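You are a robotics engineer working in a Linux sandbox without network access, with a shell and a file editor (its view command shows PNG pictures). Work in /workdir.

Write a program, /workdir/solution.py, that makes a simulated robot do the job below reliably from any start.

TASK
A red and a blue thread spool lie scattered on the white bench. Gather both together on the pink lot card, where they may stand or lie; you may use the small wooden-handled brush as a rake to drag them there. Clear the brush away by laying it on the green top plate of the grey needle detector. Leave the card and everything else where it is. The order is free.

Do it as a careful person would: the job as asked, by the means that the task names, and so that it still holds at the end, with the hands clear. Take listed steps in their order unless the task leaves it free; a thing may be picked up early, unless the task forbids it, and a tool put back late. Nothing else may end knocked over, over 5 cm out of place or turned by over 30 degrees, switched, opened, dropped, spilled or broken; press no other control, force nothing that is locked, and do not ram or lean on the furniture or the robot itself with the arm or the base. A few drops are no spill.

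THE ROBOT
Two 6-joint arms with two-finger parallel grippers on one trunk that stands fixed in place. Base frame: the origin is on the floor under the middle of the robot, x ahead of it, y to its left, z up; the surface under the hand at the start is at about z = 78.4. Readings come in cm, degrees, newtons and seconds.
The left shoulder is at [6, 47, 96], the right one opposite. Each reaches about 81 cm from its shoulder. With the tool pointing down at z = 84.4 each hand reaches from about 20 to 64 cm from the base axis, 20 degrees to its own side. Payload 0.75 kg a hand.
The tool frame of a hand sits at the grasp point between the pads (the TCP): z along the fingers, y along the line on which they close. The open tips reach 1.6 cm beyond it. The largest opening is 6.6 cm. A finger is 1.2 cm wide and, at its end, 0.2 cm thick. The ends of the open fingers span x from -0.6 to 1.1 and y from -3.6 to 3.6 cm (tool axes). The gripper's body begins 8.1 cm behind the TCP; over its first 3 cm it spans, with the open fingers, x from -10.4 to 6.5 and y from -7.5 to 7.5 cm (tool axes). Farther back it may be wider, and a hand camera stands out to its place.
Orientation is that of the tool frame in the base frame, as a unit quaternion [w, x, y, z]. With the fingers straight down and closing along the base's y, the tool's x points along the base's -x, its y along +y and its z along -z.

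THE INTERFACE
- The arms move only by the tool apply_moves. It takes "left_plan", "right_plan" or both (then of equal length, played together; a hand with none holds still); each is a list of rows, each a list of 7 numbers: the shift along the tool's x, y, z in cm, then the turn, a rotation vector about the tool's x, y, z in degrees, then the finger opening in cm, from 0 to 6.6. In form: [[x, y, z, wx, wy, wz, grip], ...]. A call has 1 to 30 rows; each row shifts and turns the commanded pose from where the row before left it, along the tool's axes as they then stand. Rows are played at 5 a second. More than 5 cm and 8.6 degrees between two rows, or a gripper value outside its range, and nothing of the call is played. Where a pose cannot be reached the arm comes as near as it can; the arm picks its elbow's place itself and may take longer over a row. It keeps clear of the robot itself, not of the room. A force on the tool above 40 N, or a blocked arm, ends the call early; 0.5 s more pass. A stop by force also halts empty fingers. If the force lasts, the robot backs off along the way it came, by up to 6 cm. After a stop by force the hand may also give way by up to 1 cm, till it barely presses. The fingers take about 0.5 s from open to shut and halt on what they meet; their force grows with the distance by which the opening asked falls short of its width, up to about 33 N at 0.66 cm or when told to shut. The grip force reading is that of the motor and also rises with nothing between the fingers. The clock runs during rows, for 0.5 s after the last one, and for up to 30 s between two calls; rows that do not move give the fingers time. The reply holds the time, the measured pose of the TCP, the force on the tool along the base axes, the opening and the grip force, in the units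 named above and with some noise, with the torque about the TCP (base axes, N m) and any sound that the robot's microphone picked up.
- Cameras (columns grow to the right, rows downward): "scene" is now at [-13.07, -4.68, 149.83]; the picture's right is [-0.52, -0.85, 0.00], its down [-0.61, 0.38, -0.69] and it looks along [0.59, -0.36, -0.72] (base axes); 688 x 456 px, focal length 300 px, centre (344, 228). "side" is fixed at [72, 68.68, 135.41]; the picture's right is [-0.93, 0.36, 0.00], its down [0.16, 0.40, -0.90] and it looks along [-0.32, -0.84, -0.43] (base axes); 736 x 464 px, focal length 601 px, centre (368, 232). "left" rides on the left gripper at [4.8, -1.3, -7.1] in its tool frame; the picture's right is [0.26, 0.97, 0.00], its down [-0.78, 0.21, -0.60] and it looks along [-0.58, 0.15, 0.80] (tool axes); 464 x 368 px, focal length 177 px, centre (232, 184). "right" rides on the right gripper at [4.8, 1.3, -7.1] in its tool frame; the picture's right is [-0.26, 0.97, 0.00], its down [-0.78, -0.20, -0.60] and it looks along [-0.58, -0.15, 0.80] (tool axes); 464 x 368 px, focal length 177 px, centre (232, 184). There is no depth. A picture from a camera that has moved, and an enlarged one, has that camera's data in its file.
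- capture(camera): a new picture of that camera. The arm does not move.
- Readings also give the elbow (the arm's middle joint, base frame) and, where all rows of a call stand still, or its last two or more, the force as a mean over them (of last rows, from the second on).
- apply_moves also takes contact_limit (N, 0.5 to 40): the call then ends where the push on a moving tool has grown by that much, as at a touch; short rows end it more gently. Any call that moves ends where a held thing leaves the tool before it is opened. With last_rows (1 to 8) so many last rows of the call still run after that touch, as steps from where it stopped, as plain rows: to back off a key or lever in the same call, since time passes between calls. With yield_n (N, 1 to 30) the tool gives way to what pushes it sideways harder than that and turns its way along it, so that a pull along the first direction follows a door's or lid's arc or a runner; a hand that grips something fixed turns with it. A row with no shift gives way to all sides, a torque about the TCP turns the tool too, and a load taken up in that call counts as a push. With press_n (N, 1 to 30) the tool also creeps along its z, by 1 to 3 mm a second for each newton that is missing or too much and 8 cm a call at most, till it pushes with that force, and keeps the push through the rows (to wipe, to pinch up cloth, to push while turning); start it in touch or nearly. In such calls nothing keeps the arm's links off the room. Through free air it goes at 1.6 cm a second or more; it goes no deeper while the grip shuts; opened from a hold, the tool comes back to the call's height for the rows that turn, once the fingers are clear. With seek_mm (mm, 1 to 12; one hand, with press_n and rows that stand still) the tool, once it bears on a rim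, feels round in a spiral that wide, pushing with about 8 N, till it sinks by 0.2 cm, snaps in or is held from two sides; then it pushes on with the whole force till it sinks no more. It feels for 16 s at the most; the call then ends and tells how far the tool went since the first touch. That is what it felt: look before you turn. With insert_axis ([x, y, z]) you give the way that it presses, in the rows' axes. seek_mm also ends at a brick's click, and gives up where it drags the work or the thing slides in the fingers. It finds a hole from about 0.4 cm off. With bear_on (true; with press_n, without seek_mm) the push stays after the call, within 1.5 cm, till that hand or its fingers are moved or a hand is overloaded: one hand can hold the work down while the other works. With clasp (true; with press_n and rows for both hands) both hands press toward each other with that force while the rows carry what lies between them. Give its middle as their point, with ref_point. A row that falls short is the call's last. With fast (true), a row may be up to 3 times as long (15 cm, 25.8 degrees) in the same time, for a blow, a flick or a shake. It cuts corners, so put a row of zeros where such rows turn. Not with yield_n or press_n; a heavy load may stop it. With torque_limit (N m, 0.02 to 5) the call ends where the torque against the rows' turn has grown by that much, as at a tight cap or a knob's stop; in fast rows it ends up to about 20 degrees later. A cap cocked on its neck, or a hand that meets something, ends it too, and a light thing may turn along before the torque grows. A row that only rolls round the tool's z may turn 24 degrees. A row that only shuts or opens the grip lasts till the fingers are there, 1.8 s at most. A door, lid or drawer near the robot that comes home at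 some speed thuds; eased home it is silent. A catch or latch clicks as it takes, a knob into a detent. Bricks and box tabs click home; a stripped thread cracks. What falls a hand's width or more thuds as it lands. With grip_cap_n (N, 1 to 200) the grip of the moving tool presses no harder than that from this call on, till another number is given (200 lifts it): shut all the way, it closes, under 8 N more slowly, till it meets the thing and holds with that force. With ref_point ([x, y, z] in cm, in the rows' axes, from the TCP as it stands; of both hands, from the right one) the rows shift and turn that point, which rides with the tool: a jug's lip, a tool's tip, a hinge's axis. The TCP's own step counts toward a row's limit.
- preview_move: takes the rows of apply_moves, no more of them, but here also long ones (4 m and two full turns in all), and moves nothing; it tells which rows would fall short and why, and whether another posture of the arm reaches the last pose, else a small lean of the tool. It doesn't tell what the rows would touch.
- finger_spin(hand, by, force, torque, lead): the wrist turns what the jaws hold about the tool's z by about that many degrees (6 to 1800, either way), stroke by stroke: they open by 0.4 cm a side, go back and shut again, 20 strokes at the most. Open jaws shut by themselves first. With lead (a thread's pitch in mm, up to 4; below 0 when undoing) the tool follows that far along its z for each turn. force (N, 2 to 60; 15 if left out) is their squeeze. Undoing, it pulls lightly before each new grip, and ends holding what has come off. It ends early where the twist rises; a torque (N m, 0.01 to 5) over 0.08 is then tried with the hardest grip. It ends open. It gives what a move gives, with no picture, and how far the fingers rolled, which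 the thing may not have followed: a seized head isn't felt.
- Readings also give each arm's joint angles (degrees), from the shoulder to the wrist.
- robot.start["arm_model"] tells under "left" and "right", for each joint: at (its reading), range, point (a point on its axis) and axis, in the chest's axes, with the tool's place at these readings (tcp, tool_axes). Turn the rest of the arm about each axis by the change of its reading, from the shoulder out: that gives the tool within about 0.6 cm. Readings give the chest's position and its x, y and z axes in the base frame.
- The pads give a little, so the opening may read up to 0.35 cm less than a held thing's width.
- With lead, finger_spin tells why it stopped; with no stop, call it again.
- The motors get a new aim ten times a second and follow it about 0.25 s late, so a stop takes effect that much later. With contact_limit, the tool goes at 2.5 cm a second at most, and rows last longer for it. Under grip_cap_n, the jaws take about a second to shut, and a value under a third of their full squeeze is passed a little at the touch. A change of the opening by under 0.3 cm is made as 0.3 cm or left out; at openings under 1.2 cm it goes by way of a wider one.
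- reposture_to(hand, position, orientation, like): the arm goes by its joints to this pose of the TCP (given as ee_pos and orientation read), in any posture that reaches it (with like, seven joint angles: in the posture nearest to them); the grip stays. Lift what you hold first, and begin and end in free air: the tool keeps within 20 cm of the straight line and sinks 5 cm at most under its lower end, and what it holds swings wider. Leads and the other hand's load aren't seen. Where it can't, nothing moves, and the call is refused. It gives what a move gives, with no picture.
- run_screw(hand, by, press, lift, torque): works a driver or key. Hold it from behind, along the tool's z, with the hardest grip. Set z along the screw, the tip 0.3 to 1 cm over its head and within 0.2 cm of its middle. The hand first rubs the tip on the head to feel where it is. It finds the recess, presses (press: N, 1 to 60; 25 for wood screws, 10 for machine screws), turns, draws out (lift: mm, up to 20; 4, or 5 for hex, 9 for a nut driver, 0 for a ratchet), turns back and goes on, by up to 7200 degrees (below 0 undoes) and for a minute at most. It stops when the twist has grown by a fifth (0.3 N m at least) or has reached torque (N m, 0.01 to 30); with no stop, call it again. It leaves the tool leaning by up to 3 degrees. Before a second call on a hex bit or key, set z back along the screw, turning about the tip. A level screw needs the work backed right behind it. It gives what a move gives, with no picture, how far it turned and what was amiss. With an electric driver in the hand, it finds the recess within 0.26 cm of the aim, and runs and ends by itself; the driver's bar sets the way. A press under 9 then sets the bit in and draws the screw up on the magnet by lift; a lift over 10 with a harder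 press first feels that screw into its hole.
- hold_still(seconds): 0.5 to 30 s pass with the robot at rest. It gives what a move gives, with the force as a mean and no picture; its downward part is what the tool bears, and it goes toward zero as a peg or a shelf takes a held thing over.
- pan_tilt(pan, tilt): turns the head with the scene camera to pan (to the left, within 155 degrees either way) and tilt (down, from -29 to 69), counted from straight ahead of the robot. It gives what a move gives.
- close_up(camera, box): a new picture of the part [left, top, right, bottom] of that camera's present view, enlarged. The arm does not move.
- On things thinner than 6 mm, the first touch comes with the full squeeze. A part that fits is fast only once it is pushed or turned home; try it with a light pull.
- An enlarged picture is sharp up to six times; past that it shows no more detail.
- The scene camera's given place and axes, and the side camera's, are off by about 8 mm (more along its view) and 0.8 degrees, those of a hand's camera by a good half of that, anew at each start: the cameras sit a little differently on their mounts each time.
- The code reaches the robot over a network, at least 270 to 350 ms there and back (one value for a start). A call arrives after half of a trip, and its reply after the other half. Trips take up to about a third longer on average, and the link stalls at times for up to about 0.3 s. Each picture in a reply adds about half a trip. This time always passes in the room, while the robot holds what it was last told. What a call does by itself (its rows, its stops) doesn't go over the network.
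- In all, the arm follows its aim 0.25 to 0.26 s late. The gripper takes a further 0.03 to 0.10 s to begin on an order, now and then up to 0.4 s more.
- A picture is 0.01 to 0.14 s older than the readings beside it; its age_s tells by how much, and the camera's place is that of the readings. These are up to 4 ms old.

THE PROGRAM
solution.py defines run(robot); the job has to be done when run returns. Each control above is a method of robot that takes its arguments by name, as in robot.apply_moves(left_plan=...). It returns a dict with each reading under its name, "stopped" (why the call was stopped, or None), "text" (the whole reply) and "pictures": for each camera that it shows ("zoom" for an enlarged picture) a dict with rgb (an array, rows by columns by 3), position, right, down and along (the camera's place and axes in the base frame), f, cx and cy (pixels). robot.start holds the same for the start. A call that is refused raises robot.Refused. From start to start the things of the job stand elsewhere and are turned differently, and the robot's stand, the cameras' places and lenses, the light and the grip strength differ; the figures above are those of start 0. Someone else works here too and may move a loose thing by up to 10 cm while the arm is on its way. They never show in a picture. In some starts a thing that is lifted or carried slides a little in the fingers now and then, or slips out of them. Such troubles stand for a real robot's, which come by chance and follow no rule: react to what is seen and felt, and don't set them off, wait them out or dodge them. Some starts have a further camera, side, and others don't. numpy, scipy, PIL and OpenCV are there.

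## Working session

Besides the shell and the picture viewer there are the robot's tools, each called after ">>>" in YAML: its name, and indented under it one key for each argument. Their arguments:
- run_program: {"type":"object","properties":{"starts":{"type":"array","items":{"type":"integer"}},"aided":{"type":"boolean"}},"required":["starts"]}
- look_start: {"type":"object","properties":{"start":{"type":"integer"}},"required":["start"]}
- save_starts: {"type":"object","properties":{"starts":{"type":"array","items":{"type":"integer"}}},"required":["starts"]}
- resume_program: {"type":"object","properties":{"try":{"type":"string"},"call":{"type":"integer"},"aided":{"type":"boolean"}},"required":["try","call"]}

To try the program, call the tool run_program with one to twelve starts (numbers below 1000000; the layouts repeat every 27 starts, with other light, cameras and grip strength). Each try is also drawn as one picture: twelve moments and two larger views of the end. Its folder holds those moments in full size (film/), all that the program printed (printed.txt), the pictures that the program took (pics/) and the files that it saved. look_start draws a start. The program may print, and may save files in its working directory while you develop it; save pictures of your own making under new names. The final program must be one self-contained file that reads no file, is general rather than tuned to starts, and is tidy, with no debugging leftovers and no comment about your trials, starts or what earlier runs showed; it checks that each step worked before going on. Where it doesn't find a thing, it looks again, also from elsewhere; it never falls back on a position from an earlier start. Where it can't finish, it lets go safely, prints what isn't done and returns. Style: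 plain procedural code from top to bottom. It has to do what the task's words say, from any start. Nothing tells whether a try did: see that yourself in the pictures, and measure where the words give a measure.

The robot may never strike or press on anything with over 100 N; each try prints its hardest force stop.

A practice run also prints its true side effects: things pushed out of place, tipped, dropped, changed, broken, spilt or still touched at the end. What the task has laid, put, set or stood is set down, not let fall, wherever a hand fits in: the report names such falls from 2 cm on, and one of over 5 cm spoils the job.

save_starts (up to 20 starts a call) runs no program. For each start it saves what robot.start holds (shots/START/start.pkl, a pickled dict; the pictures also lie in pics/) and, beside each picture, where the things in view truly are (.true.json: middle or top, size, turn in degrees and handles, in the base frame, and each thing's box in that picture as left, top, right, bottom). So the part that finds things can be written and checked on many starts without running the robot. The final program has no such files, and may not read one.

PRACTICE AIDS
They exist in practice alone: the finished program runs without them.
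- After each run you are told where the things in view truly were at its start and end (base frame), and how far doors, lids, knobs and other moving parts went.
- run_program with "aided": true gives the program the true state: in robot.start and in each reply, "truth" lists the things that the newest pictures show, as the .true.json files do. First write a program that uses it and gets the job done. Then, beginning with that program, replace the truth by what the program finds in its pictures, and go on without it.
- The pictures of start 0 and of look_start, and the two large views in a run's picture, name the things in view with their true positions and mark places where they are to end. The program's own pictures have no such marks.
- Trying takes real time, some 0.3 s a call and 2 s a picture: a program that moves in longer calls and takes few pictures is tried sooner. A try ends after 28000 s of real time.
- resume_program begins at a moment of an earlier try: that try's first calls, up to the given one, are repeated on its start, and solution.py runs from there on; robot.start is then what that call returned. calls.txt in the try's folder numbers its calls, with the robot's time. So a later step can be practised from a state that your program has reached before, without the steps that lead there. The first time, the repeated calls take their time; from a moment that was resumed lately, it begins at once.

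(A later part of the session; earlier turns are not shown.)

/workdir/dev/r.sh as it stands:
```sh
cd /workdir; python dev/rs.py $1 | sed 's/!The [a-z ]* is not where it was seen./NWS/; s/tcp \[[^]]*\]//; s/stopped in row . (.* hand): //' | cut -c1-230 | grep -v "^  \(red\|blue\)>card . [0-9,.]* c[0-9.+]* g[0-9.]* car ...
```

>>> run_program:
  starts: [191,218,245,256,207,170,197,185]

```text
start 191: the program ran to its end; ended at 204 s after 146 calls; force stops 0; side effects: none; picture: runs/027_start191/film.png
truly, at the start (base frame, cm): thread spool middle [61.5, 26.0, 80.3], turned -83.0 degrees; lot card top [50.7, 4.6, 78.2], turned -52.0 degrees; thread spool middle [57.0, 14.5, 80.3], turned -34.0 degrees; suede brush middle [35.6, -9.3, 79.6], turned -142.0 degrees; detector plate top [77.1, -21.6, 86.3], turned -129.0 degrees; eraser middle [48.5, -22.4, 78.7], turned -59.0 degrees; detector power key middle [57.1, -26.1, 83.1], slid to -0.0 (shut 0.0, open 0.2); lot card middle [50.7, 4.6, 78.2], turned -49.0 degrees
truly, at the end (base frame, cm): thread spool middle [52.5, 2.7, 80.4], turned -103.0 degrees; lot card top [50.7, 4.6, 78.2], turned -52.0 degrees; thread spool middle [49.3, 6.2, 80.4], turned -44.0 degrees; suede brush middle [74.5, -24.2, 87.8], turned -163.0 degrees; detector plate top [77.1, -21.6, 86.3], turned -129.0 degrees
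truly, parts that move: detector power key slides from 0 (shut) to 2 (open) mm: -0 at the start, -0 to -0 on the way, -0 at the end; zero key slides from 0 (shut) to 5 (open) mm: -0 at the start, -0 to -0 on the way, -0 at the end; count key slides from 0 (shut) to 5 (open) mm: -0 at the start, -0 to -0 on the way, -0 at the end

start 218: the program ran to its end; ended at 178 s after 124 calls; force stops 0; side effects: none; picture: runs/027_start218/film.png
truly, at the start (base frame, cm): thread spool middle [61.5, 26.0, 80.6], turned -83.0 degrees; lot card top [50.7, 4.6, 78.5], turned -52.0 degrees; thread spool middle [57.0, 14.6, 80.6], turned -34.0 degrees; suede brush middle [35.6, -9.3, 79.8], turned -142.0 degrees; detector plate top [77.1, -21.5, 86.5], turned -129.0 degrees; eraser middle [48.5, -22.4, 79.0], turned -59.0 degrees; lot card middle [50.7, 4.6, 78.4], turned -49.0 degrees; detector power key middle [57.1, -26.1, 83.3], slid to -0.0 (shut 0.0, open 0.2); zero key middle [71.5, 5.7, 83.5], slid to -0.0 (shut 0.0, open 0.5); count key middle [72.7, 7.2, 83.5], slid to -0.0 (shut 0.0, open 0.5); tally counter middle [72.2, 6.6, 80.8], turned -129.0 degrees; detector test card middle [66.8, -1.8, 78.7], turned -123.0 degrees
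truly, at the end (base frame, cm): thread spool middle [52.1, 3.2, 80.6], turned -112.0 degrees; lot card top [50.7, 4.6, 78.5], turned -52.0 degrees; thread spool middle [49.0, 6.5, 80.6], turned -43.0 degrees; suede brush middle [73.4, -25.5, 88.0], turned -164.0 degrees; detector plate top [77.1, -21.5, 86.5], turned -129.0 degrees
truly, parts that move: detector power key slides from 0 (shut) to 2 (open) mm: -0 at the start, -0 to -0 on the way, -0 at the end; zero key slides from 0 (shut) to 5 (open) mm: -0 at the start, -0 to -0 on the way, -0 at the end; count key slides from 0 (shut) to 5 (open) mm: -0 at the start, -0 to -0 on the way, -0 at the end

start 245: the program ran to its end; ended at 170 s after 127 calls; force stops 0; side effects: none; picture: runs/027_start245/film.png
truly, at the start (base frame, cm): thread spool middle [61.5, 26.0, 79.5], turned -83.0 degrees; lot card top [50.7, 4.6, 77.4], turned -52.0 degrees; thread spool middle [57.0, 14.5, 79.5], turned -34.0 degrees; suede brush middle [35.6, -9.3, 78.8], turned -142.0 degrees; detector plate top [77.1, -21.6, 85.5], turned -129.0 degrees; eraser middle [48.5, -22.4, 77.9], turned -59.0 degrees; lot card middle [50.7, 4.6, 77.4], turned -49.0 degrees; detector power key middle [57.1, -26.1, 82.3], slid to -0.0 (shut 0.0, open 0.2)
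truly, at the end (base frame, cm): thread spool middle [52.1, 3.0, 79.6], turned -103.0 degrees; lot card top [50.7, 4.6, 77.4], turned -52.0 degrees; thread spool middle [49.1, 6.1, 79.6], turned -43.0 degrees; suede brush middle [73.1, -24.5, 87.0], turned -164.0 degrees; detector plate top [77.1, -21.6, 85.5], turned -129.0 degrees
truly, parts that move: detector power key slides from 0 (shut) to 2 (open) mm: -0 at the start, -0 to -0 on the way, -0 at the end; zero key slides from 0 (shut) to 5 (open) mm: -0 at the start, -0 to -0 on the way, -0 at the end; count key slides from 0 (shut) to 5 (open) mm: -0 at the start, -0 to -0 on the way, -0 at the end

start 256: the program ran to its end; ended at 236 s after 170 calls; force stops 0; side effects: none; picture: runs/027_start256/film.png
truly, at the start (base frame, cm): thread spool middle [46.6, 56.8, 80.3], turned -78.0 degrees; lot card top [43.4, 33.7, 78.2], turned -16.0 degrees; thread spool middle [23.6, 52.7, 80.3], turned -46.0 degrees; suede brush middle [31.9, 11.8, 79.6], turned 156.0 degrees; detector plate top [77.9, 25.2, 86.3], turned -83.0 degrees; lot card middle [43.4, 33.7, 78.2], turned -13.0 degrees; count key middle [54.5, 42.4, 83.3], slid to -0.0 (shut 0.0, open 0.5); tally counter middle [54.6, 41.6, 80.6], turned -83.0 degrees; single boot upper from beside the counter middle [58.9, 57.8, 84.8]; detector test card middle [56.7, 31.8, 78.4], turned -77.0 degrees; tied bundle of ten uppers middle [49.4, -92.3, 100.4], turned 6.0 degrees
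truly, at the end (base frame, cm): thread spool middle [45.1, 32.7, 80.4], turned -28.0 degrees; lot card top [43.4, 33.7, 78.2], turned -16.0 degrees; thread spool middle [41.0, 33.8, 80.4], turned 165.0 degrees; suede brush middle [77.7, 38.3, 87.8], turned 159.0 degrees; detector plate top [77.9, 25.2, 86.3], turned -83.0 degrees; count key middle [54.5, 42.4, 83.3], slid to -0.0 (shut 0.0, open 0.5); zero key middle [54.7, 40.5, 83.3], slid to -0.0 (shut 0.0, open 0.5); lot card middle [43.4, 33.7, 78.2], turned -13.0 degrees; tally counter middle [54.6, 41.6, 80.6], turned -83.0 degrees
truly, parts that move: count key slides from 0 (shut) to 5 (open) mm: -0 at the start, -0 to -0 on the way, -0 at the end; zero key slides from 0 (shut) to 5 (open) mm: -0 at the start, -0 to -0 on the way, -0 at the end; detector power key slides from 0 (shut) to 2 (open) mm: -0 at the start, -0 to -0 on the way, -0 at the end

start 207: the program ran to its end; ended at 227 s after 165 calls; force stops 0; side effects: none; picture: runs/027_start207/film.png
truly, at the start (base frame, cm): thread spool middle [44.8, 70.4, 80.2], turned 44.0 degrees; lot card top [34.0, 34.9, 78.1], turned -96.0 degrees; thread spool middle [23.3, 68.9, 80.2], turned -179.0 degrees; suede brush middle [34.2, 24.5, 79.4], turned -172.0 degrees; detector plate top [77.7, 35.4, 86.2], turned -82.0 degrees; lot card middle [34.0, 34.9, 78.0], turned -93.0 degrees; zero key middle [56.0, 55.1, 83.1], slid to -0.0 (shut 0.0, open 0.5); count key middle [55.7, 57.1, 83.1], slid to -0.0 (shut 0.0, open 0.5); tally counter middle [55.8, 56.3, 80.4], turned -83.0 degrees; eraser middle [59.9, 19.0, 78.6], turned -13.0 degrees; detector test card middle [58.0, 46.5, 78.3], turned -77.0 degrees
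truly, at the end (base frame, cm): thread spool middle [32.8, 41.7, 80.2], turned -107.0 degrees; lot card top [33.2, 38.9, 78.1], turned -87.0 degrees; thread spool middle [33.7, 36.3, 80.2], turned 161.0 degrees; suede brush middle [76.8, 41.5, 87.6], turned 150.0 degrees; detector plate top [77.7, 35.4, 86.2], turned -82.0 degrees; lot card middle [33.2, 38.9, 78.0], turned -84.0 degrees; tied bundle of ten uppers middle [51.6, -77.7, 100.3], turned 7.0 degrees; zero key middle [56.0, 55.1, 83.1], slid to -0.0 (shut 0.0, open 0.5)
truly, parts that move: zero key slides from 0 (shut) to 5 (open) mm: -0 at the start, -0 to -0 on the way, -0 at the end; count key slides from 0 (shut) to 5 (open) mm: -0 at the start, -0 to -0 on the way, -0 at the end; detector power key slides from 0 (shut) to 2 (open) mm: -0 at the start, -0 to -0 on the way, -0 at the end

start 170: the program ran to its end; ended at 198 s after 139 calls; force stops 0; side effects: none; picture: runs/027_start170/film.png
truly, at the start (base frame, cm): thread spool middle [50.0, 5.3, 79.6], turned -175.0 degrees; lot card top [40.1, -0.7, 77.5], turned 63.0 degrees; thread spool middle [28.3, 16.6, 79.6], turned -132.0 degrees; suede brush middle [30.2, -18.1, 78.8], turned -92.0 degrees; detector plate top [74.9, -12.7, 85.5], turned -93.0 degrees; lot card middle [40.1, -0.7, 77.4], turned 66.0 degrees; count key middle [58.4, 4.8, 82.5], slid to -0.0 (shut 0.0, open 0.5); tally counter middle [58.3, 4.0, 79.8], turned -95.0 degrees; single boot upper from beside the counter middle [65.8, 19.0, 84.1]; detector test card middle [58.5, -6.0, 77.7], turned -89.0 degrees; detector power key middle [61.3, -28.1, 82.3], slid to -0.0 (shut 0.0, open 0.2); eraser middle [54.6, -33.3, 78.0], turned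 -25.0 degrees
truly, at the end (base frame, cm): thread spool middle [38.7, -3.4, 79.6], turned 115.0 degrees; lot card top [40.1, -0.7, 77.5], turned 63.0 degrees; thread spool middle [41.0, 1.2, 79.6], turned -143.0 degrees; suede brush middle [73.9, -22.8, 87.0], turned -140.0 degrees; detector plate top [74.9, -12.7, 85.5], turned -93.0 degrees
truly, parts that move: count key slides from 0 (shut) to 5 (open) mm: -0 at the start, -0 to -0 on the way, -0 at the end; detector power key slides from 0 (shut) to 2 (open) mm: -0 at the start, -0 to -0 on the way, -0 at the end; zero key slides from 0 (shut) to 5 (open) mm: -0 at the start, -0 to -0 on the way, -0 at the end

start 197: the program ran to its end; ended at 169 s after 126 calls; force stops 0; side effects: none; picture: runs/027_start197/film.png
truly, at the start (base frame, cm): thread spool middle [50.0, 5.3, 80.5], turned -175.0 degrees; lot card top [40.1, -0.8, 78.4], turned 63.0 degrees; thread spool middle [28.3, 16.6, 80.5], turned -132.0 degrees; suede brush middle [30.2, -18.1, 79.7], turned -92.0 degrees; detector plate top [74.9, -12.8, 86.5], turned -93.0 degrees; lot card middle [40.1, -0.8, 78.4], turned 66.0 degrees; detector power key middle [61.3, -28.1, 83.3], slid to -0.0 (shut 0.0, open 0.2); eraser middle [54.6, -33.3, 78.9], turned -25.0 degrees; detector test card middle [58.5, -6.1, 78.6], turned -89.0 degrees; count key middle [58.4, 4.8, 83.5], slid to -0.0 (shut 0.0, open 0.5); tally counter middle [58.3, 4.0, 80.7], turned -95.0 degrees; needle detector middle [74.1, -12.7, 82.4], turned -93.0 degrees
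truly, at the end (base frame, cm): thread spool middle [38.7, -3.2, 80.6], turned 115.0 degrees; lot card top [40.1, -0.8, 78.4], turned 63.0 degrees; thread spool middle [40.9, 1.3, 80.6], turned -122.0 degrees; suede brush middle [74.5, -22.8, 87.9], turned -150.0 degrees; detector plate top [74.9, -12.8, 86.5], turned -93.0 degrees
truly, parts that move: detector power key slides from 0 (shut) to 2 (open) mm: -0 at the start, -0 to -0 on the way, -0 at the end; count key slides from 0 (shut) to 5 (open) mm: -0 at the start, -0 to -0 on the way, -0 at the end; zero key slides from 0 (shut) to 5 (open) mm: -0 at the start, -0 to -0 on the way, -0 at the end

start 185: the program ran to its end; ended at 189 s after 136 calls; force stops 0; side effects: none; picture: runs/027_start185/film.png
truly, at the start (base frame, cm): thread spool middle [39.6, 9.6, 80.3], turned -170.0 degrees; lot card top [27.1, -7.3, 78.3], turned -58.0 degrees; thread spool middle [30.1, 4.5, 80.3], turned -156.0 degrees; suede brush middle [28.2, -30.7, 79.6], turned 75.0 degrees; detector plate top [74.5, -18.4, 86.3], turned -86.0 degrees; lot card middle [27.1, -7.3, 78.2], turned -55.0 degrees; count key middle [54.0, 1.0, 83.3], slid to -0.0 (shut 0.0, open 0.5); zero key middle [54.1, -1.0, 83.3], slid to -0.0 (shut 0.0, open 0.5); eraser middle [54.9, -37.3, 78.8], turned -18.0 degrees; detector test card middle [55.4, -9.8, 78.4], turned -82.0 degrees; tally counter middle [54.1, 0.2, 80.6], turned -88.0 degrees; detector power key middle [62.8, -35.2, 83.1], slid to -0.0 (shut 0.0, open 0.2); single boot upper from beside the counter middle [59.7, 15.9, 84.8]
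truly, at the end (base frame, cm): thread spool middle [25.8, -5.5, 80.4], turned 159.0 degrees; lot card top [27.1, -7.3, 78.3], turned -58.0 degrees; thread spool middle [28.3, -9.5, 80.4], turned -154.0 degrees; suede brush middle [74.8, -26.5, 87.8], turned -138.0 degrees; detector plate top [74.5, -18.4, 86.3], turned -86.0 degrees; single boot upper from before the crate middle [58.5, 35.7, 84.8]
truly, parts that move: count key slides from 0 (shut) to 5 (open) mm: -0 at the start, -0 to -0 on the way, -0 at the end; zero key slides from 0 (shut) to 5 (open) mm: -0 at the start, -0 to -0 on the way, -0 at the end; detector power key slides from 0 (shut) to 2 (open) mm: -0 at the start, -0 to -0 on the way, -0 at the end
```

```bash
cd /workdir && bash dev/r.sh 027; grep "detour" runs/027_*/log.txt | grep -v "(0, 0)"; grep -c swung runs/027_*/log.txt | grep -v ":0"
```

```text
027_start170 
  brush>plate r 45,0,180,2.6 c0.5+3.8 g3.08 car2.8 z0.37 F6.4 
  red>card l 20,0,0,0 c0.0+0.0 !look None  NWS 
027_start185 
  brush>plate r 45,0,180,2.6 c3.4+2.9 g3.07 car3. z0.92 F11.0 
  red>card l 20,0,0,0 c0.0+0.0 !look None  NWS 
027_start191 
  brush>plate r 45,0,180,2.6 c0.6+1.7 !look None  NWS 
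  brush>plate r 45,0,180,2.6 c1.5+1.7 g3.11 car3. z-0.03 F7.8 
  blue>card l 30,0,0,0 c0.0+0.4 g2.11 car3.1 sheet[-0.,0.5,0.2],-3,0.95 z0.2 F5.0 DONE
027_start197 
  brush>plate r 45,0,180,2.6 c0.6+3.0 g3.08 car2.8 z0.7 F10.9 
027_start207 
  brush>plate l 45,0,180,2.6 c0.5+2.8 g3.07 !stop: the held thing left the tool; the  car-6.9 SLIP 
  brush>plate l 45,0,180,2.6 c0.6+2.9 g3.07 car3. z0.43 F6.2 
027_start218 
  brush>plate r 40,0,180,2.6 c0.7+2.0 g3.11 car2.8 z-0.01 F9.5 
027_start245 
  brush>plate r 40,0,180,2.6 c0.5+1.8 g3.11 car2.8 z-0.17 F6.9 
027_start256 
  brush>plate l 45,0,180,2.6 c0.5+4.2 !look None  NWS 
  brush>plate l 45,0,180,2.6 c1.3+4.5 g3.07 car2.8 z0.08 F6.8 
  red>card l 20,0,0,0 c0.5+0.0 NWS 
  red>card l 10,0,0,0 c0.4+0.0 g1.99 car1.7 z-0.23 F12.1 ?card upright 0.7 
  blue>card l 20,0,0,0 c2.9+0.1 g1.99 car2.2 z-0.27 F14.0 ?card upright 0.6 DONE
runs/027_start191/log.txt:    detour (0, 10) 5.1 -> 4.8
runs/027_start207/log.txt:    detour (0, 10) 7.0 -> 7.0
runs/027_start218/log.txt:    detour (0, 10) 13.4 -> 6.8
runs/027_start245/log.txt:    detour (0, 10) 15.8 -> 7.9
runs/027_start256/log.txt:    detour (0, 10) 6.1 -> 5.8
runs/027_start191/log.txt:8
runs/027_start207/log.txt:4
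runs/027_start218/log.txt:4
runs/027_start245/log.txt:5
runs/027_start256/log.txt:2
```

```bash
cd /workdir && ls runs | tail -12 && ls runs/027_start207 && cat runs/027_start207/log.txt | head -120; cat runs/027_start207/printed.txt
```

```text
026_start180
026_start202
026_start204
026_start229
027_start170
027_start185
027_start191
027_start197
027_start207
027_start218
027_start245
027_start256
calls.txt
film
film.png
log.txt
looks.pkl
pics
printed.txt
solution.py
    mount [-0.71 -0.45 -0.04]
    mount [ 0.52 -0.04 -0.33]
  seen plate upright [77.8 35.1 86.3] 98 score 1.00 z 86.6
  seen brush upright [34.3 24.4 79.6] -172 score 0.99 z 79.9
  seen card upright [34.  35.  78.2] 87 score 1.00 z 79.1
  seen red spool upright [23.5 69.5 80.4] 58 score 0.95 z 80.1
  seen blue spool upright [45.1 70.8 80.4] 47 score 0.93 z 79.9
Moving the brush onto the plate with the left hand.
    style 45 0 180 2.6 o6.6 skew 0 cost 0.5+2.8 t 4.8
    look ('upright', ([34.53, 24.46, 79.44]), -172, (0.93)) tcp [24.69 22.84 87.75]
    look ('upright', ([34.47, 24.51, 79.44]), -172, (0.91)) tcp [27.07 23.23 85.13]
    look ('upright', ([34.43, 24.55, 79.45]), -172, (0.86)) tcp [28.6  23.9  83.27]
    off [-0.04  0.11 -0.03] press -0.2 [-5.2, 6.4, 7.0]
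    gap 3.07 shift [ 0.16  0.14 -0.19] [ 64.  20.   0. 137. -84.  42. 146.]
    to [77.  41.  87.7] 150.0 put 2.9
    detour (0, 10) 7.0 -> 7.0
    path z [ 2.  2.  2.  2.  2.  2.  2.  2.  2.  5.  7. 10. 10. 10. 10. 10. 11. 11. 11. 11. 11. 10.]
    stop: stopped in row 6 (left hand): the held thing left the tool; the commanded pose is now the measured one [-0.5, -2.4, -0.8] [39.22 28.02 83.35] [ 44.  13.   0. 133. -77.  30. 117.]
    carried [-35.7 -14.4  -6.9] 0.0 [ 44.  13.   0. 133. -77.  30. 117.]
The brush slipped from the fingers.
  seen plate upright [77.8 35.1 86.3] 98 score 1.00 z 86.6
  seen brush upright [37.3 29.1 79.6] -167 score 1.00 z 79.9
  seen card upright [33.4 39.  78.2] 96 score 1.00 z 79.3
  seen red spool upright [23.5 69.5 80.4] 58 score 0.95 z 80.0
  seen blue spool upright [45.1 70.8 80.4] 47 score 0.93 z 79.9
Moving the brush onto the plate with the left hand.
    style 45 0 180 2.6 o6.6 skew 0 cost 0.6+2.9 t 47.7
    look ('upright', ([37.41, 29.11, 79.45]), -167, (1.0)) tcp [28.08 26.76 87.68]
    look ('upright', ([37.32, 29.13, 79.45]), -167, (1.0)) tcp [30.   27.34 85.18]
    look ('upright', ([37.31, 29.18, 79.44]), -167, (0.99)) tcp [31.44 28.2  83.2 ]
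    off [-0.03 -0.02 -0.07] press -0.0 [-7.0, 5.9, 6.9]
    gap 3.07 shift [ 0.05  0.09 -0.2 ] [ 55.  19.   0. 139. -89.  41. 149.]
    to [77.  41.  87.7] 150.0 put 2.8
    detour (0, 0) 6.4 -> 6.4
    path z [ 2.  2.  2.  2.  2.  2.  2.  3.  5.  8.  9.  9.  9. 10. 11. 11. 11. 11. 11. 11. 10.]
    swung [ 17.  12.  -0. 114. -46.  13.  55.]
    swung [ 14.  15.  -0. 110. -31.  12.  36.]
    swung [ 12.  17.  -0. 106. -12.  12.  14.]
    swung [  9.  19.  -0. 101.   4.  15.  -4.]
    carried [-0.2 -0.1  3. ] 3.09 [ -2.  50.   0.  45.  29.  50. -44.]
     low 3.8 [0.04 0.   3.13] 5.3 3.09
     low 2.1 [-0.01  0.23  1.53] 5.6 3.09
     low 1.7 [-0.08  0.22  1.16] 5.7 3.09
     low 1.3 [-0.06  0.22  0.52] 3.9 3.09
     low 0.9 [0.06 0.22 0.43] 6.2 3.09
  seen plate upright [77.9 35.1 86.3] 98 score 1.00 z 86.6
  seen brush upright [77.3 41.3 87.7] 150 score 0.99 z 87.9
  seen card upright [33.4 39.  78.2] 96 score 1.00 z 79.2
  seen red spool upright [23.5 69.6 80.4] 58 score 0.95 z 80.0
  seen blue spool upright [45.1 70.8 80.4] 47 score 0.93 z 79.9
Moving the red spool onto the card with the left hand.
    style 10 0 0 0 o6.6 skew -58 cost 0.2+0.0 t 104.0
    look ('upright', ([23.68, 68.86, 79.88]), 58, (0.96)) tcp [20.51 69.87 90.82]
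    look ('upright', ([23.64, 68.89, 79.98]), 58, (0.96)) tcp [21.66 69.03 86.55]
    look ('upright', ([23.62, 68.87, 80.  ]), 58, (0.97)) tcp [22.46 68.92 84.37]
    look ('upright', ([23.61, 68.87, 80.01]), 58, (0.96)) tcp [23.04 68.81 82.5 ]
    off [ 0.01 -0.03  0.07] press -0.1 [-5.6, -9.2, 2.3]
    gap 1.95 shift [ 0.11 -0.68 -0.38] [-57.   7.   0. 139.  18.  30. -72.]
    to [33.6 36.6 80.4] -20.0 put 0.0
    detour (0, 0) 2.6 -> 2.6
    path z [2. 2. 2. 2. 2. 2. 2. 2. 2. 2. 2. 2. 2. 2. 2. 2. 2.]
    carried [-0.4  0.3  1.6] 1.95 [ 22.   0.   0. 138.  -1.  33.   2.]
    sheet (([-0. ,  0.4,  0.4]), 0, (1.0))
     low 2.0 [ 0.19 -0.13  2.03] 5.5 1.95
     low 1.6 [ 0.23 -0.15  1.76] 7.4 1.95
     low 1.4 [ 0.21 -0.16  1.52] 7.2 1.95
     low 1.1 [ 0.2  -0.15  1.18] 7.3 1.95
     low 0.9 [ 0.22 -0.11  0.87] 6.3 1.95
     low 0.6 [ 0.25 -0.1   0.57] 7.0 1.95
     low 0.4 [ 0.23 -0.12  0.4 ] 6.7 1.95
     low 0.1 [ 0.23 -0.12  0.2 ] 6.9 1.95
     low -0.1 [ 0.26 -0.16 -0.1 ] 7.6 1.95
     low -0.4 [ 0.28 -0.15 -0.34] 9.9 1.95
     low -0.6 [ 0.35 -0.21 -0.37] 20.0 1.95
  seen plate upright [77.9 35.1 86.3] 98 score 1.00 z 86.7
  seen brush upright [77.3 41.3 87.7] 150 score 1.00 z 87.9
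  seen card upright [33.4 39.  78.2] 96 score 1.00 z 79.1
  seen red spool upright [33.9 36.4 80.4] 35 score 0.95 z 80.3
  seen blue spool upright [45.1 70.8 80.4] 47 score 0.93 z 79.9
Moving the blue spool onto the card with the left hand.
    style 20 0 0 0 o6.6 skew 23 cost 0.3+0.4 t 161.7
    look ('upright', ([45.04, 70.8 , 79.92]), 47, (0.93)) tcp [44.35 66.89 90.32]
    look ('upright', ([44.96, 70.71, 80.08]), 47, (0.95)) tcp [44.21 68.73 86.56]
    look ('upright', ([44.94, 70.7 , 80.09]), 47, (0.96)) tcp [44.14 69.3  84.16]
    look ('upright', ([44.91, 70.7 , 80.08]), 47, (0.96)) tcp [44.68 70.   82.49]
    off [-0.02 -0.04 -0.02] press -0.4 [-11.3, -6.0, 5.2]
    gap 1.98 shift [-0.23 -0.08 -0.31] [-25.  27.   0. 107. -26.  34.  64.]
    to [33.1 41.4 80.4] -80.0 put 0.4
    detour (0, 0) 2.9 -> 2.9
    path z [2. 5. 5. 2. 2. 2. 2. 2. 2. 2. 2. 2. 2. 2. 2. 2.]
    carried [-0.4  0.1  1.1] 1.97 [  -6.    2.    0.  139.   30.   42. -108.]
    sheet (([-0.1,  0. ,  0.2]), 0, (1.0))
     low 2.0 [0.42 0.07 2.04] 6.9 1.97
     low 1.6 [ 0.15 -0.    1.72] 5.0 1.97
     low 1.3 [ 0.04 -0.02  1.39] 7.5 1.97
     low 1.1 [0.01 0.01 1.12] 7.1 1.97
     low 0.8 [ 0.03 -0.05  0.87] 6.9 1.97
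     low 0.6 [-0.   -0.05  0.67] 6.6 1.97
     low 0.3 [ 0.01 -0.08  0.46] 7.5 1.97
     low 0.1 [ 0.04 -0.06  0.25] 7.3 1.97
     low -0.2 [-0.02 -0.05  0.05] 6.8 1.97
     low -0.4 [-0.08 -0.1  -0.26] 6.0 1.97
     low -0.7 [-0.   -0.14 -0.34] 16.0 1.97
  seen plate upright [77.8 35.1 86.3] 98 score 1.00 z 86.6
  seen brush upright [77.3 41.3 87.7] 149 score 0.99 z 87.9
  seen card upright [33.4 39.  78.2] 96 score 1.00 z 79.3
  seen red spool upright [33.9 36.4 80.4] 35 score 0.95 z 80.3
  seen blue spool upright [33.  41.8 80.4] 38 score 0.92 z 80.2
Done: both spools are on the card and the brush lies on the plate.
```

```bash
cd /workdir && cat dev/final.sh && diff solution.py dev/main.py && wc solution.py && cat solution.py | sed -n 1,420p
```

```text
#!/bin/bash
# strip debug lines from dev/main.py into solution.py
cd /workdir && grep -v '#DBG$' dev/main.py > solution.py
python -m py_compile solution.py && awk 'length>120{print FILENAME": "FNR": "length}' solution.py
grep -n -i 'dbg\|harness\|pickle\|open(' solution.py
python -m pyflakes solution.py 2>&1 | head
wc -l solution.py
 1163  7582 62422 solution.py
"""Gather two thread spools on the lot card and lay the brush on the needle detector.

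The program goes in rounds. In each, it parks the arms, surveys the bench with the head
camera, and moves one thing that is not yet in its place. The hand camera, calibrated on
the fingertips, guides each grasp and each setting down. It ends when a survey shows
everything in place. Lengths are in cm, angles in degrees.
"""
from itertools import product

import cv2
import numpy as np
from scipy import ndimage
from scipy.optimize import least_squares
from scipy.spatial.transform import Rotation

UP = np.array([0.0, 0.0, 1.0])
MAX_ROUNDS = 24

# The robot.
HANDS = ("left", "right")
SIDE = {"left": 1, "right": -1}
SHOULDER = {"left": np.array([6.0, 47.0, 96.0]), "right": np.array([6.0, -47.0, 96.0])}
UPPER_ARM, FOREARM, WRIST_TO_TCP, ELBOW_CRANK = 30.59, 30.0, 19.97, 11.3
DECK_FRONT, DECK_TOP = 19.0, 83.5
OPEN = 6.6
SAG_PER_CM = 0.06
CARRY_HEIGHT = 1.8
PARKS = ((30.0, 43.0, 118.0), (20.0, 24.0, 116.0))

# The things. Each way of resting has a turn of the thing's own axes and a height of its middle.
ROUGH_BENCH_Z = 78.0
JOBS = ("brush", "red spool", "blue spool")
KIND = {"brush": "brush", "red spool": "spool", "blue spool": "spool", "card": "card", "plate": "plate"}
COLOUR = {"brush": "wood", "red spool": "red", "blue spool": "blue", "card": "pink", "plate": "green"}
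GOAL = {"brush": "plate", "red spool": "card", "blue spool": "card"}
HALF = {"spool": np.array([1.4, 1.4, 2.15]), "brush": np.array([8.0, 1.6, 1.4]),
        "card": np.array([6.35, 3.8, 0.0]), "plate": np.array([20.0, 10.0, 0.0])}
RESTS = {"spool": {"upright": ((0, 0, 0), 2.15), "lying": ((0, 90, 0), 1.4)},
         "brush": {"upright": ((0, 0, 0), 1.4), "on its back": ((180, 0, 0), 1.4),
                   "on its left": ((-87, 0, 0), 1.55), "on its right": ((87, 0, 0), 1.55)},
         "card": {"upright": ((0, 0, 0), 0.0)},
         "plate": {"upright": ((0, 0, 0), 0.0)}}
BRUSH_WOOD = np.array([0.0, 0.0, 0.8])
BLOB_AREA = {"spool": (0.4, 14.0), "brush": (5.0, 75.0), "card": (5.0, 130.0), "plate": (40.0, 900.0)}
SURE = {"spool": 0.8, "brush": 0.93, "card": 0.7, "plate": 0.8}
DETECTOR_HALF, DETECTOR_HEIGHT, POWER_KEY = np.array([21.0, 12.7]), 8.1, np.array([16.0, -12.7, 0.0])
# The card's lines of print, each as left, right, bottom and top from the card's middle.
CARD_PRINT = ((-5.45, 1.1, 2.2, 3.1), (-5.7, 5.7, 1.5, 1.65), (-5.45, -0.6, -0.05, 0.95),
              (-5.45, -0.6, -1.45, -0.5), (-5.45, -0.6, -2.85, -1.95))

# The map of the bench, in cells of 1 cm, and the headings that plans choose from.
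MAP_CORNER, MAP_SHAPE = np.array([0.0, -105.0]), (106, 216, 32)
HEADINGS = np.arange(-180.0, 180.0, 10.0)
STOPOVER_COST = 3.0
DETOURS = tuple(product((0, -25, 25), (0, 10, 20, 30)))


def dbg(*a):  #DBG
    with open("log.txt", "a") as f:  #DBG
        f.write(" ".join(str(x) for x in a).replace("np.float64", "").replace("array", "") + "\n")  #DBG
np.set_printoptions(suppress=True, linewidth=200)  #DBG
if __name__ == "solution": dbg = print  #DBG
else: print = dbg  #DBG
def keep(picture, *rest):  #DBG
    import pickle  #DBG
    with open("looks.pkl", "ab") as f:  #DBG
        pickle.dump(({k: v for k, v in picture.items() if k not in ("rgb", "masks", "value")}, int(picture["rgb"].sum()), *rest), f)  #DBG
def tru(world, name, near):  #DBG
    c = [t for t in world["reading"].get("truth", []) if t["name"] == {"brush": "suede brush"}.get(name, "thread spool") and "centre" in t]  #DBG
    return min(c, key=lambda t: np.linalg.norm(t["centre"] - near)) if c else None  #DBG
# ---------------------------------------------------------------- geometry

def turned(rotation_vector):
    return Rotation.from_rotvec(np.asarray(rotation_vector, float), degrees=True).as_matrix()


def direction(heading):
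    angle = np.radians(heading)
    return np.stack([np.cos(angle), np.sin(angle), 0 * angle], -1)


def heading_of(vector):
    return np.degrees(np.arctan2(vector[..., 1], vector[..., 0]))


def wrapped(angle):
    return (angle + 180.0) % 360.0 - 180.0


def lattice(*axes):
    return np.stack(np.meshgrid(*axes, indexing="ij"), -1).reshape(-1, len(axes)).astype(float)


def tool_axes(yaw, lean):
    """The tool points down, swung up by lean toward the heading yaw; the fingers close level."""
    ahead, across = direction(yaw), direction(yaw + 90.0)
    sin, cos = np.sin(np.radians(lean)), np.cos(np.radians(lean))
    return np.stack([-cos * ahead - sin * UP, across, sin * ahead - cos * UP], -1)


def thing_axes(thing):
    return turned(thing["heading"] * UP) @ turned(RESTS[thing["kind"]][thing["rest"]][0])


def rest_height(thing):
    return RESTS[thing["kind"]][thing["rest"]][1]


def is_round(thing):
    return thing["kind"] == "spool" and thing["rest"] == "upright"


def body_points(thing):
    """Points on a spool or the brush, from its middle, as it rests at heading 0."""
    if thing["kind"] == "spool":
        points = np.vstack([1.4 * direction(np.arange(0, 360, 45)) + z * UP for z in (-2.15, 0, 2.15)])
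    else:
        points = np.vstack([lattice((0.6, 4, 7.8), (-1.5, 1.5), (-1.4, 1.4)),
                            lattice((-8, -4), (-1, 1), (0.2, 1.4))])
    return points @ turned(RESTS[thing["kind"]][thing["rest"]][0]).T


def placed_points(thing):
    return thing["at"] + body_points(thing) @ turned(thing["heading"] * UP).T


def inset(points, sheet, half=None):
    """How far points lie inside the outline of the card or plate, seen from above."""
    half = HALF[sheet["kind"]][:2] if half is None else half
    local = (points - sheet["at"]) @ turned(sheet["heading"] * UP)
    return (half - np.abs(local[..., :2])).min(-1)


def box_distance(a, b):
    return np.hypot(np.maximum(a, 0), np.maximum(b, 0)) + np.minimum(np.maximum(a, b), 0)


def part_distances(kind, points):
    """Signed distances, in the thing's own axes, to its wood and to its thread or bristles."""
    x, y, z = np.moveaxis(points, -1, 0)
    if kind == "spool":
        radius = np.hypot(x, y)
        return (box_distance(radius - 1.4, np.abs(np.abs(z) - 1.95) - 0.18),
                box_distance(radius - 1.24, np.abs(z) - 1.8))
    half_width = np.interp(x, [-8, -1.3, 0.6], [1.0, 0.85, 1.6])
    corner = np.where(x > 0, 1.3, 0.4)
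    outline = box_distance(np.abs(x) - 8 + corner, np.abs(y) - half_width + corner) - corner
    tufts = box_distance(np.abs(x - 4.2) - 3.2, np.abs(y) - 1.3)
    return (box_distance(outline + 0.35, np.abs(z - 0.8) - 0.25) - 0.35,
            box_distance(tufts, np.abs(z + 0.6) - 0.8))


def joint_angles(hand, position, axes):
    """Joint readings for TCP poses (elbow up), and the wrist's place from the shoulder."""
    wrist = position - WRIST_TO_TCP * axes[..., 2] - SHOULDER[hand]
    span = np.clip(np.linalg.norm(wrist, axis=-1), 1.0, UPPER_ARM + FOREARM - 0.01)
    waist = heading_of(wrist)
    slope = np.arctan2(np.hypot(wrist[..., 0], wrist[..., 1]), wrist[..., 2])
    upper = np.degrees(slope - np.arccos((UPPER_ARM**2 + span**2 - FOREARM**2) / (2 * UPPER_ARM * span)))
    fore = np.degrees(slope + np.arccos((FOREARM**2 + span**2 - UPPER_ARM**2) / (2 * FOREARM * span)))
    rest = np.swapaxes(tool_axes(waist, 180.0 - np.asarray(fore)[..., None]), -1, -2) @ axes
    roll = np.degrees(np.arctan2(rest[..., 1, 2], rest[..., 0, 2]))
    bend = np.degrees(np.arccos(np.clip(rest[..., 2, 2], -1, 1)))
    spin = np.degrees(np.arctan2(rest[..., 2, 1], -rest[..., 2, 0]))
    mirror = -SIDE[hand]
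    angles = [mirror * waist, upper - ELBOW_CRANK, 0 * waist, fore - upper + ELBOW_CRANK,
              mirror * roll, bend, mirror * spin]
    return np.stack(angles, -1), wrist


# ---------------------------------------------------------------- pictures

def project(picture, points):
    offset = points - picture["position"]
    depth = np.maximum(offset @ picture["along"], 0.1)
    return np.stack([picture["cx"] - 0.5 + picture["f"] * (offset @ picture["right"]) / depth,
                     picture["cy"] - 0.5 + picture["f"] * (offset @ picture["down"]) / depth], -1)


def rays(picture, pixels):
    u, v = np.moveaxis(np.asarray(pixels, float) + 0.5, -1, 0)
    ray = (picture["f"] * picture["along"] + np.multiply.outer(u - picture["cx"], picture["right"])
           + np.multiply.outer(v - picture["cy"], picture["down"]))
    return ray / np.linalg.norm(ray, axis=-1, keepdims=True)


def on_level(picture, pixels, z):
    ray = rays(picture, pixels)
    return picture["position"] + ray * (z - picture["position"][2]) / np.minimum(ray[..., 2:], -0.01)


def sample(image, pixels, outside=0):
    return ndimage.map_coordinates(image.astype(np.float32), [pixels[..., 1], pixels[..., 0]],
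                                   order=1, cval=outside)


def morph(mask, operation, size):
    kernel = cv2.getStructuringElement(cv2.MORPH_ELLIPSE, (size, size))
    return cv2.morphologyEx(mask.astype(np.uint8), operation, kernel) > 0


def pixels_of(mask, most=10**9):
    pixels = np.argwhere(mask)[:, ::-1]
    return pixels[np.linspace(0, len(pixels) - 1, min(len(pixels), most)).astype(int)]


def hull_mask(shape, pixels):
    hull = cv2.convexHull(np.round(pixels).astype(np.int32))
    return cv2.fillConvexPoly(np.zeros(shape, np.uint8), hull, 1) > 0


def box_mask(picture, thing, slack):
    """The part of the picture that a box round the thing covers."""
    box = lattice(*[(-h - slack, h + slack) for h in HALF[thing["kind"]]])
    return hull_mask(picture["value"].shape, project(picture, thing["at"] + box @ thing_axes(thing).T))


def with_masks(picture):
    """The picture with a mask for each colour, judged against the bench's white."""
    rgb = cv2.GaussianBlur(picture["rgb"].astype(np.float32), (0, 0), 0.8)
    least = rgb.min(2)
    low, high = np.percentile(least, [88, 98])
    white = np.median(rgb[(least >= low) & (least <= high)], 0) + 0.01
    hue, saturation, value = np.moveaxis(cv2.cvtColor(rgb / white, cv2.COLOR_RGB2HSV), -1, 0)

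    def band(first, last, palest, deepest, darkest):
        return (((hue - first) % 360 <= (last - first) % 360) & (saturation > palest)
                & (saturation < deepest) & (value > darkest))

    deep_brass = band(37, 56, 0.58, 1.1, 0.1) | band(32, 56, 0.68, 1.1, 0.2)
    brass = band(32, 56, 0.2, 1.1, 0.1) & morph(deep_brass, cv2.MORPH_DILATE, 5)
    brass |= band(37, 56, 0.2, 1.1, 0.1) & morph(deep_brass, cv2.MORPH_DILATE, 11)
    masks = {"red": band(340, 12, 0.38, 1.1, 0.15), "blue": band(213, 240, 0.3, 1.1, 0.15),
             "wood": band(12, 46, 0.23, 0.8, 0.25) & ~band(12, 30, 0.6, 1.1, 0.75), "brass": brass,
             "pink": band(315, 8, 0.065, 0.3, 0.55), "lilac": band(280, 8, 0.035, 0.3, 0.8),
             "yellow": band(48, 70, 0.35, 1.1, 0.45), "green": band(145, 188, 0.15, 0.6, 0.22),
             "floor": band(190, 213, 0.35, 1.1, 0.2), "pale": (saturation < 0.21) & (value > 0.45),
             "dark": value < 0.35, "bristles": morph((value < 0.5) | brass, cv2.MORPH_CLOSE, 7)}
    masks["sheen"] = morph(band(0, 36, 0.07, 0.8, 0.55), cv2.MORPH_OPEN, 5) & morph(masks["wood"], cv2.MORPH_DILATE, 35)
    strokes = cv2.morphologyEx(value, cv2.MORPH_BLACKHAT, np.ones((9, 9))) > 0.08
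    masks["print"] = morph(strokes & morph(masks["pale"], cv2.MORPH_ERODE, 7), cv2.MORPH_CLOSE, 5)
    return dict(picture, masks=masks, value=value)


def hand_pose(world, hand):
    w, x, y, z = world["reading"][hand + "_orientation"]
    return np.array(world["reading"][hand + "_ee_pos"]), Rotation.from_quat([x, y, z, w]).as_matrix()


def take_picture(robot, world, camera, at=None, radius=None):
    """A camera's whole view, or a close-up that holds a ball of this radius round a point."""
    position, axes = hand_pose(world, camera) if camera in HANDS else (np.zeros(3), np.eye(3))
    if at is None:
        picture = robot.capture(camera=camera)["pictures"][camera]
        mount = {key: axes.T @ picture[key] for key in ("right", "down", "along")}
        world["mount"][camera] = dict(picture, position=axes.T @ (picture["position"] - position), **mount)
    else:
        mount = world["mount"][camera]
        size = np.array(mount["rgb"].shape[1::-1])
        ball = np.vstack([np.eye(3), -np.eye(3), lattice(*[(-0.58, 0.58)] * 3)])
        pixels = project(mount, (at + radius * ball - position) @ axes).clip(0, size)
        half = size / 2 * np.clip((np.ptp(pixels, axis=0) / size).max(), 1 / 6, 0.98)
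        middle = np.clip((pixels.min(0) + pixels.max(0)) / 2, half, size - half)
        box = [int(v) for v in (*(middle - half), *(middle + half))]
        picture = robot.close_up(camera=camera, box=box)["pictures"]["zoom"]
    mount_error = world["mount_error"].get(camera, np.zeros(3))
    return with_masks(dict(picture, position=picture["position"] + axes @ mount_error))


def find_mount_error(picture, position, axes, gap):
    """The shift of a hand camera (tool axes) that lays the fingertips' edges on their image."""
    grey = cv2.GaussianBlur(np.minimum(picture["value"], 0.8), (0, 0), 1.0)
    points, normals = [], []
    for side in (1, -1):
        inner = gap / 2 + 0.03
        edges = np.array([[(1.04, inner + 0.74, -0.4), (0.52, inner + 0.15, 1.6)],
                          [(0.52, inner, 1.6), (-0.52, inner, 1.6)],
                          [(-0.52, inner, 1.6), (-0.78, inner, -0.4)]]) * (1, side, 1)
        for ends in position + edges @ axes.T:
            du, dv = np.diff(project(picture, ends), axis=0)[0]
            points += list(np.linspace(ends[0], ends[1], 10)[1:-1])
            normals += [side * np.array([-dv, du]) / np.hypot(du, dv)] * 8
    points, normals = np.array(points), 1.5 * np.array(normals)
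    error = np.zeros(3)
    for reach, count in ((1.8, 25), (0.2, 11)):
        trials = error + lattice(*[np.linspace(-reach, reach, count)] * 3)
        pixels = project(picture, points - (trials @ axes.T)[:, None])
        contrast = sample(grey, pixels + normals) - sample(grey, pixels - normals)
        best = contrast.sum(1).argmax()
        error = trials[best]
    return error if contrast[best].reshape(6, 8).mean(1).min() > 0.08 else None


# ---------------------------------------------------------------- finding things

def support_z(world, point):
    plate = world["things"].get("plate")
    on_detector = plate is not None and inset(point, plate, DETECTOR_HALF) > 0
    return world["bench_z"] + DETECTOR_HEIGHT * on_detector


def blobs(world, picture, name, colour, z=None):
    """Patches of this colour and the thing's size: where each would be, and its mask; likeliest first."""
    kind = KIND[name]
    mask = picture["masks"][colour]
    if kind in ("card", "plate"):
        mask = morph(morph(mask, cv2.MORPH_OPEN, 3), cv2.MORPH_CLOSE, 9)
    _, labels, stats, centres = cv2.connectedComponentsWithStats(mask.astype(np.uint8))
    ground, found = picture["masks"]["pale"] | picture["masks"]["green"], []
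    for label in 1 + np.flatnonzero(stats[1:, 4] >= 6):
        if z is None:
            height = RESTS[kind]["upright"][1]
            at = on_level(picture, centres[label], world["bench_z"] + DETECTOR_HEIGHT + height)
            if kind != "plate":
                at = on_level(picture, centres[label], support_z(world, at) + height)
        else:
            at = on_level(picture, centres[label], z)
        offset = at - picture["position"]
        area = stats[label, 4] * abs(offset @ picture["along"])**3 / np.linalg.norm(offset) / picture["f"]**2
        reach = min(np.linalg.norm(at - SHOULDER[hand]) for hand in HANDS)
        if BLOB_AREA[kind][0] < area < BLOB_AREA[kind][1] and at[0] > 10 and reach < 78 + HALF[kind][0]:
            blob = labels == label
            rim = morph(blob, cv2.MORPH_DILATE, 9) & ~blob
            found.append((area * ground[rim].mean() * picture["value"][blob].mean()**3, at, blob))
    return [(at, blob) for _, at, blob in sorted(found, key=lambda entry: -entry[0])]


def silhouette(picture, name, at, blob):
    """The whole thing round a patch of its colour, and its edge against the background."""
    masks, kind = picture["masks"], KIND[name]
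    scale = picture["f"] / abs((at - picture["position"]) @ picture["along"])
    if kind in ("card", "plate"):
        region = hull_mask(blob.shape, pixels_of(blob))
        edge_zone = morph(blob, cv2.MORPH_DILATE, 5)
        behind = morph(masks["pale"] & ~masks[COLOUR[name]] & ~region, cv2.MORPH_OPEN, 3)
    else:
        region = masks["wood"] & ~masks["brass"] if kind == "brush" else masks["wood"] | masks[COLOUR[name]]
        region = morph(region, cv2.MORPH_CLOSE, 2 * int(0.15 * scale) + 3)
        region = morph(region, cv2.MORPH_OPEN, 2 * int(min(0.2 * scale, 7)) + 1)
        if kind == "spool":
            region &= hull_mask(blob.shape, project(picture, at + lattice(*[(-2.4, 2.4)] * 3)))
        labels = ndimage.label(region)[0]
        region = np.isin(labels, np.unique(labels[blob & region]))
        edge_zone = True
        behind = morph((masks["pale"] | masks["green"] | masks["floor"]) & ~region, cv2.MORPH_OPEN, 3)
    edge = morph(region, cv2.MORPH_GRADIENT, 3) & edge_zone & morph(behind, cv2.MORPH_DILATE, 5)
    return region, pixels_of(edge, 160)


def ray_misses(kind, eye, ray):
    """By how much rays from the eye (in the thing's own axes) pass outside the thing's outline."""
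    if kind in ("card", "plate"):
        steep = np.maximum(-ray[:, 2], 0.02)
        hits = eye + ray * (eye[2] / steep)[:, None]
        return (np.abs(hits[:, :2]) - HALF[kind][:2]).max(1) * steep
    depth, reach = -ray @ eye, np.linalg.norm(HALF[kind])
    for count in (21, 9):
        depths = depth[:, None] + np.linspace(-reach, reach, count)
        wood, other = part_distances(kind, eye + ray[:, None] * depths[..., None])
        distance = np.minimum(wood, other) if kind == "spool" else wood
        depth, reach = depths[np.arange(len(ray)), distance.argmin(1)], 1.6 * reach / count
    return distance.min(1)


def likeness(picture, name, region, at, axes):
    """The share of the thing's face, at this pose, that shows the colour it should."""
    masks, kind = picture["masks"], KIND[name]
    size = np.array(region.shape[::-1])
    corners = project(picture, at + lattice(*[(-h, h) for h in HALF[kind]]) @ axes.T).clip(0, size - 1)
    pixels = lattice(*np.linspace(corners.min(0), corners.max(0), 45).T).astype(int)
    eye, ray, index = (picture["position"] - at) @ axes, rays(picture, pixels) @ axes, tuple(pixels.T[::-1])
    if kind in ("card", "plate"):
        right = region[index]
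        counted = (ray_misses(kind, eye, ray) < -0.03) & (right | masks["pale"][index])
    else:
        depths = (-ray @ eye)[:, None] + np.linalg.norm(HALF[kind]) * np.linspace(-1, 1, 80)
        wood, other = part_distances(kind, eye + ray[:, None] * depths[..., None])
        first = np.arange(len(ray)), (np.minimum(wood, other) < 0.03).argmax(1)
        other_colour = masks["bristles" if kind == "brush" else COLOUR[name]]
        right = np.where(wood[first] < other[first], masks["wood"][index], other_colour[index])
        counted = np.minimum(wood, other).min(1) < -0.03
        if kind == "spool":
            counted &= right | ~masks["dark"][index]
    return np.sum(right & counted) / max(counted.sum(), 30)


def fit_pose(picture, name, region, edge, guess):
    """Move the thing's model from a guess until its outline lies on the edge; give it a score.

    Where the brush's wood borders on something dark, the model need only cover it."""
    kind, start_axes = KIND[name], thing_axes(guess)
    border = pixels_of(morph(region, cv2.MORPH_GRADIENT, 3), 70 if kind == "brush" else 0)
    ray, least = rays(picture, np.vstack([edge, border])), np.repeat([-np.inf, 0.0], [len(edge), len(border)])
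    noise = 0.04 + 0.8 * np.linalg.norm(guess["at"] - picture["position"]) / picture["f"]
    leeway = np.array([3.0, 3.0, 1.0, 2.0 if guess["rest"] == "upright" else 12.0, 2.0, 20.0]) / 3

    def pose(change):
        return guess["at"] + change[:3], turned(turned(guess["heading"] * UP) @ change[3:]) @ start_axes

    def misses(change):
        at, axes = pose(change)
        return np.maximum(ray_misses(kind, (picture["position"] - at) @ axes, ray @ axes), least) / noise

    def residuals(change, softness):
        miss = misses(change) / softness
        return np.concatenate([np.sign(miss) * np.sqrt(np.log1p(miss**2)), change / leeway])

    change = np.full(6, 0.01)
    for softness in (8.0, 1.0):
        change = least_squares(residuals, change, args=(softness,), x_scale=leeway, ftol=1e-4, max_nfev=30).x
    at, axes = pose(change)
    miss = np.abs(misses(change))[:len(edge)]
    own_edge = miss < (0.7 / noise if kind == "spool" else np.inf)
    score = np.sqrt(np.sum(miss < 2) / max(own_edge.sum(), 30)) * likeness(picture, name, region, at, axes)
    return dict(guess, at=at, heading=wrapped(guess["heading"] + change[5]), score=score)


def guesses(picture, name, at, region):
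    """The ways in which the thing may rest so as to fill this region; of the brush, it holds only the wood."""
    kind = KIND[name]
```

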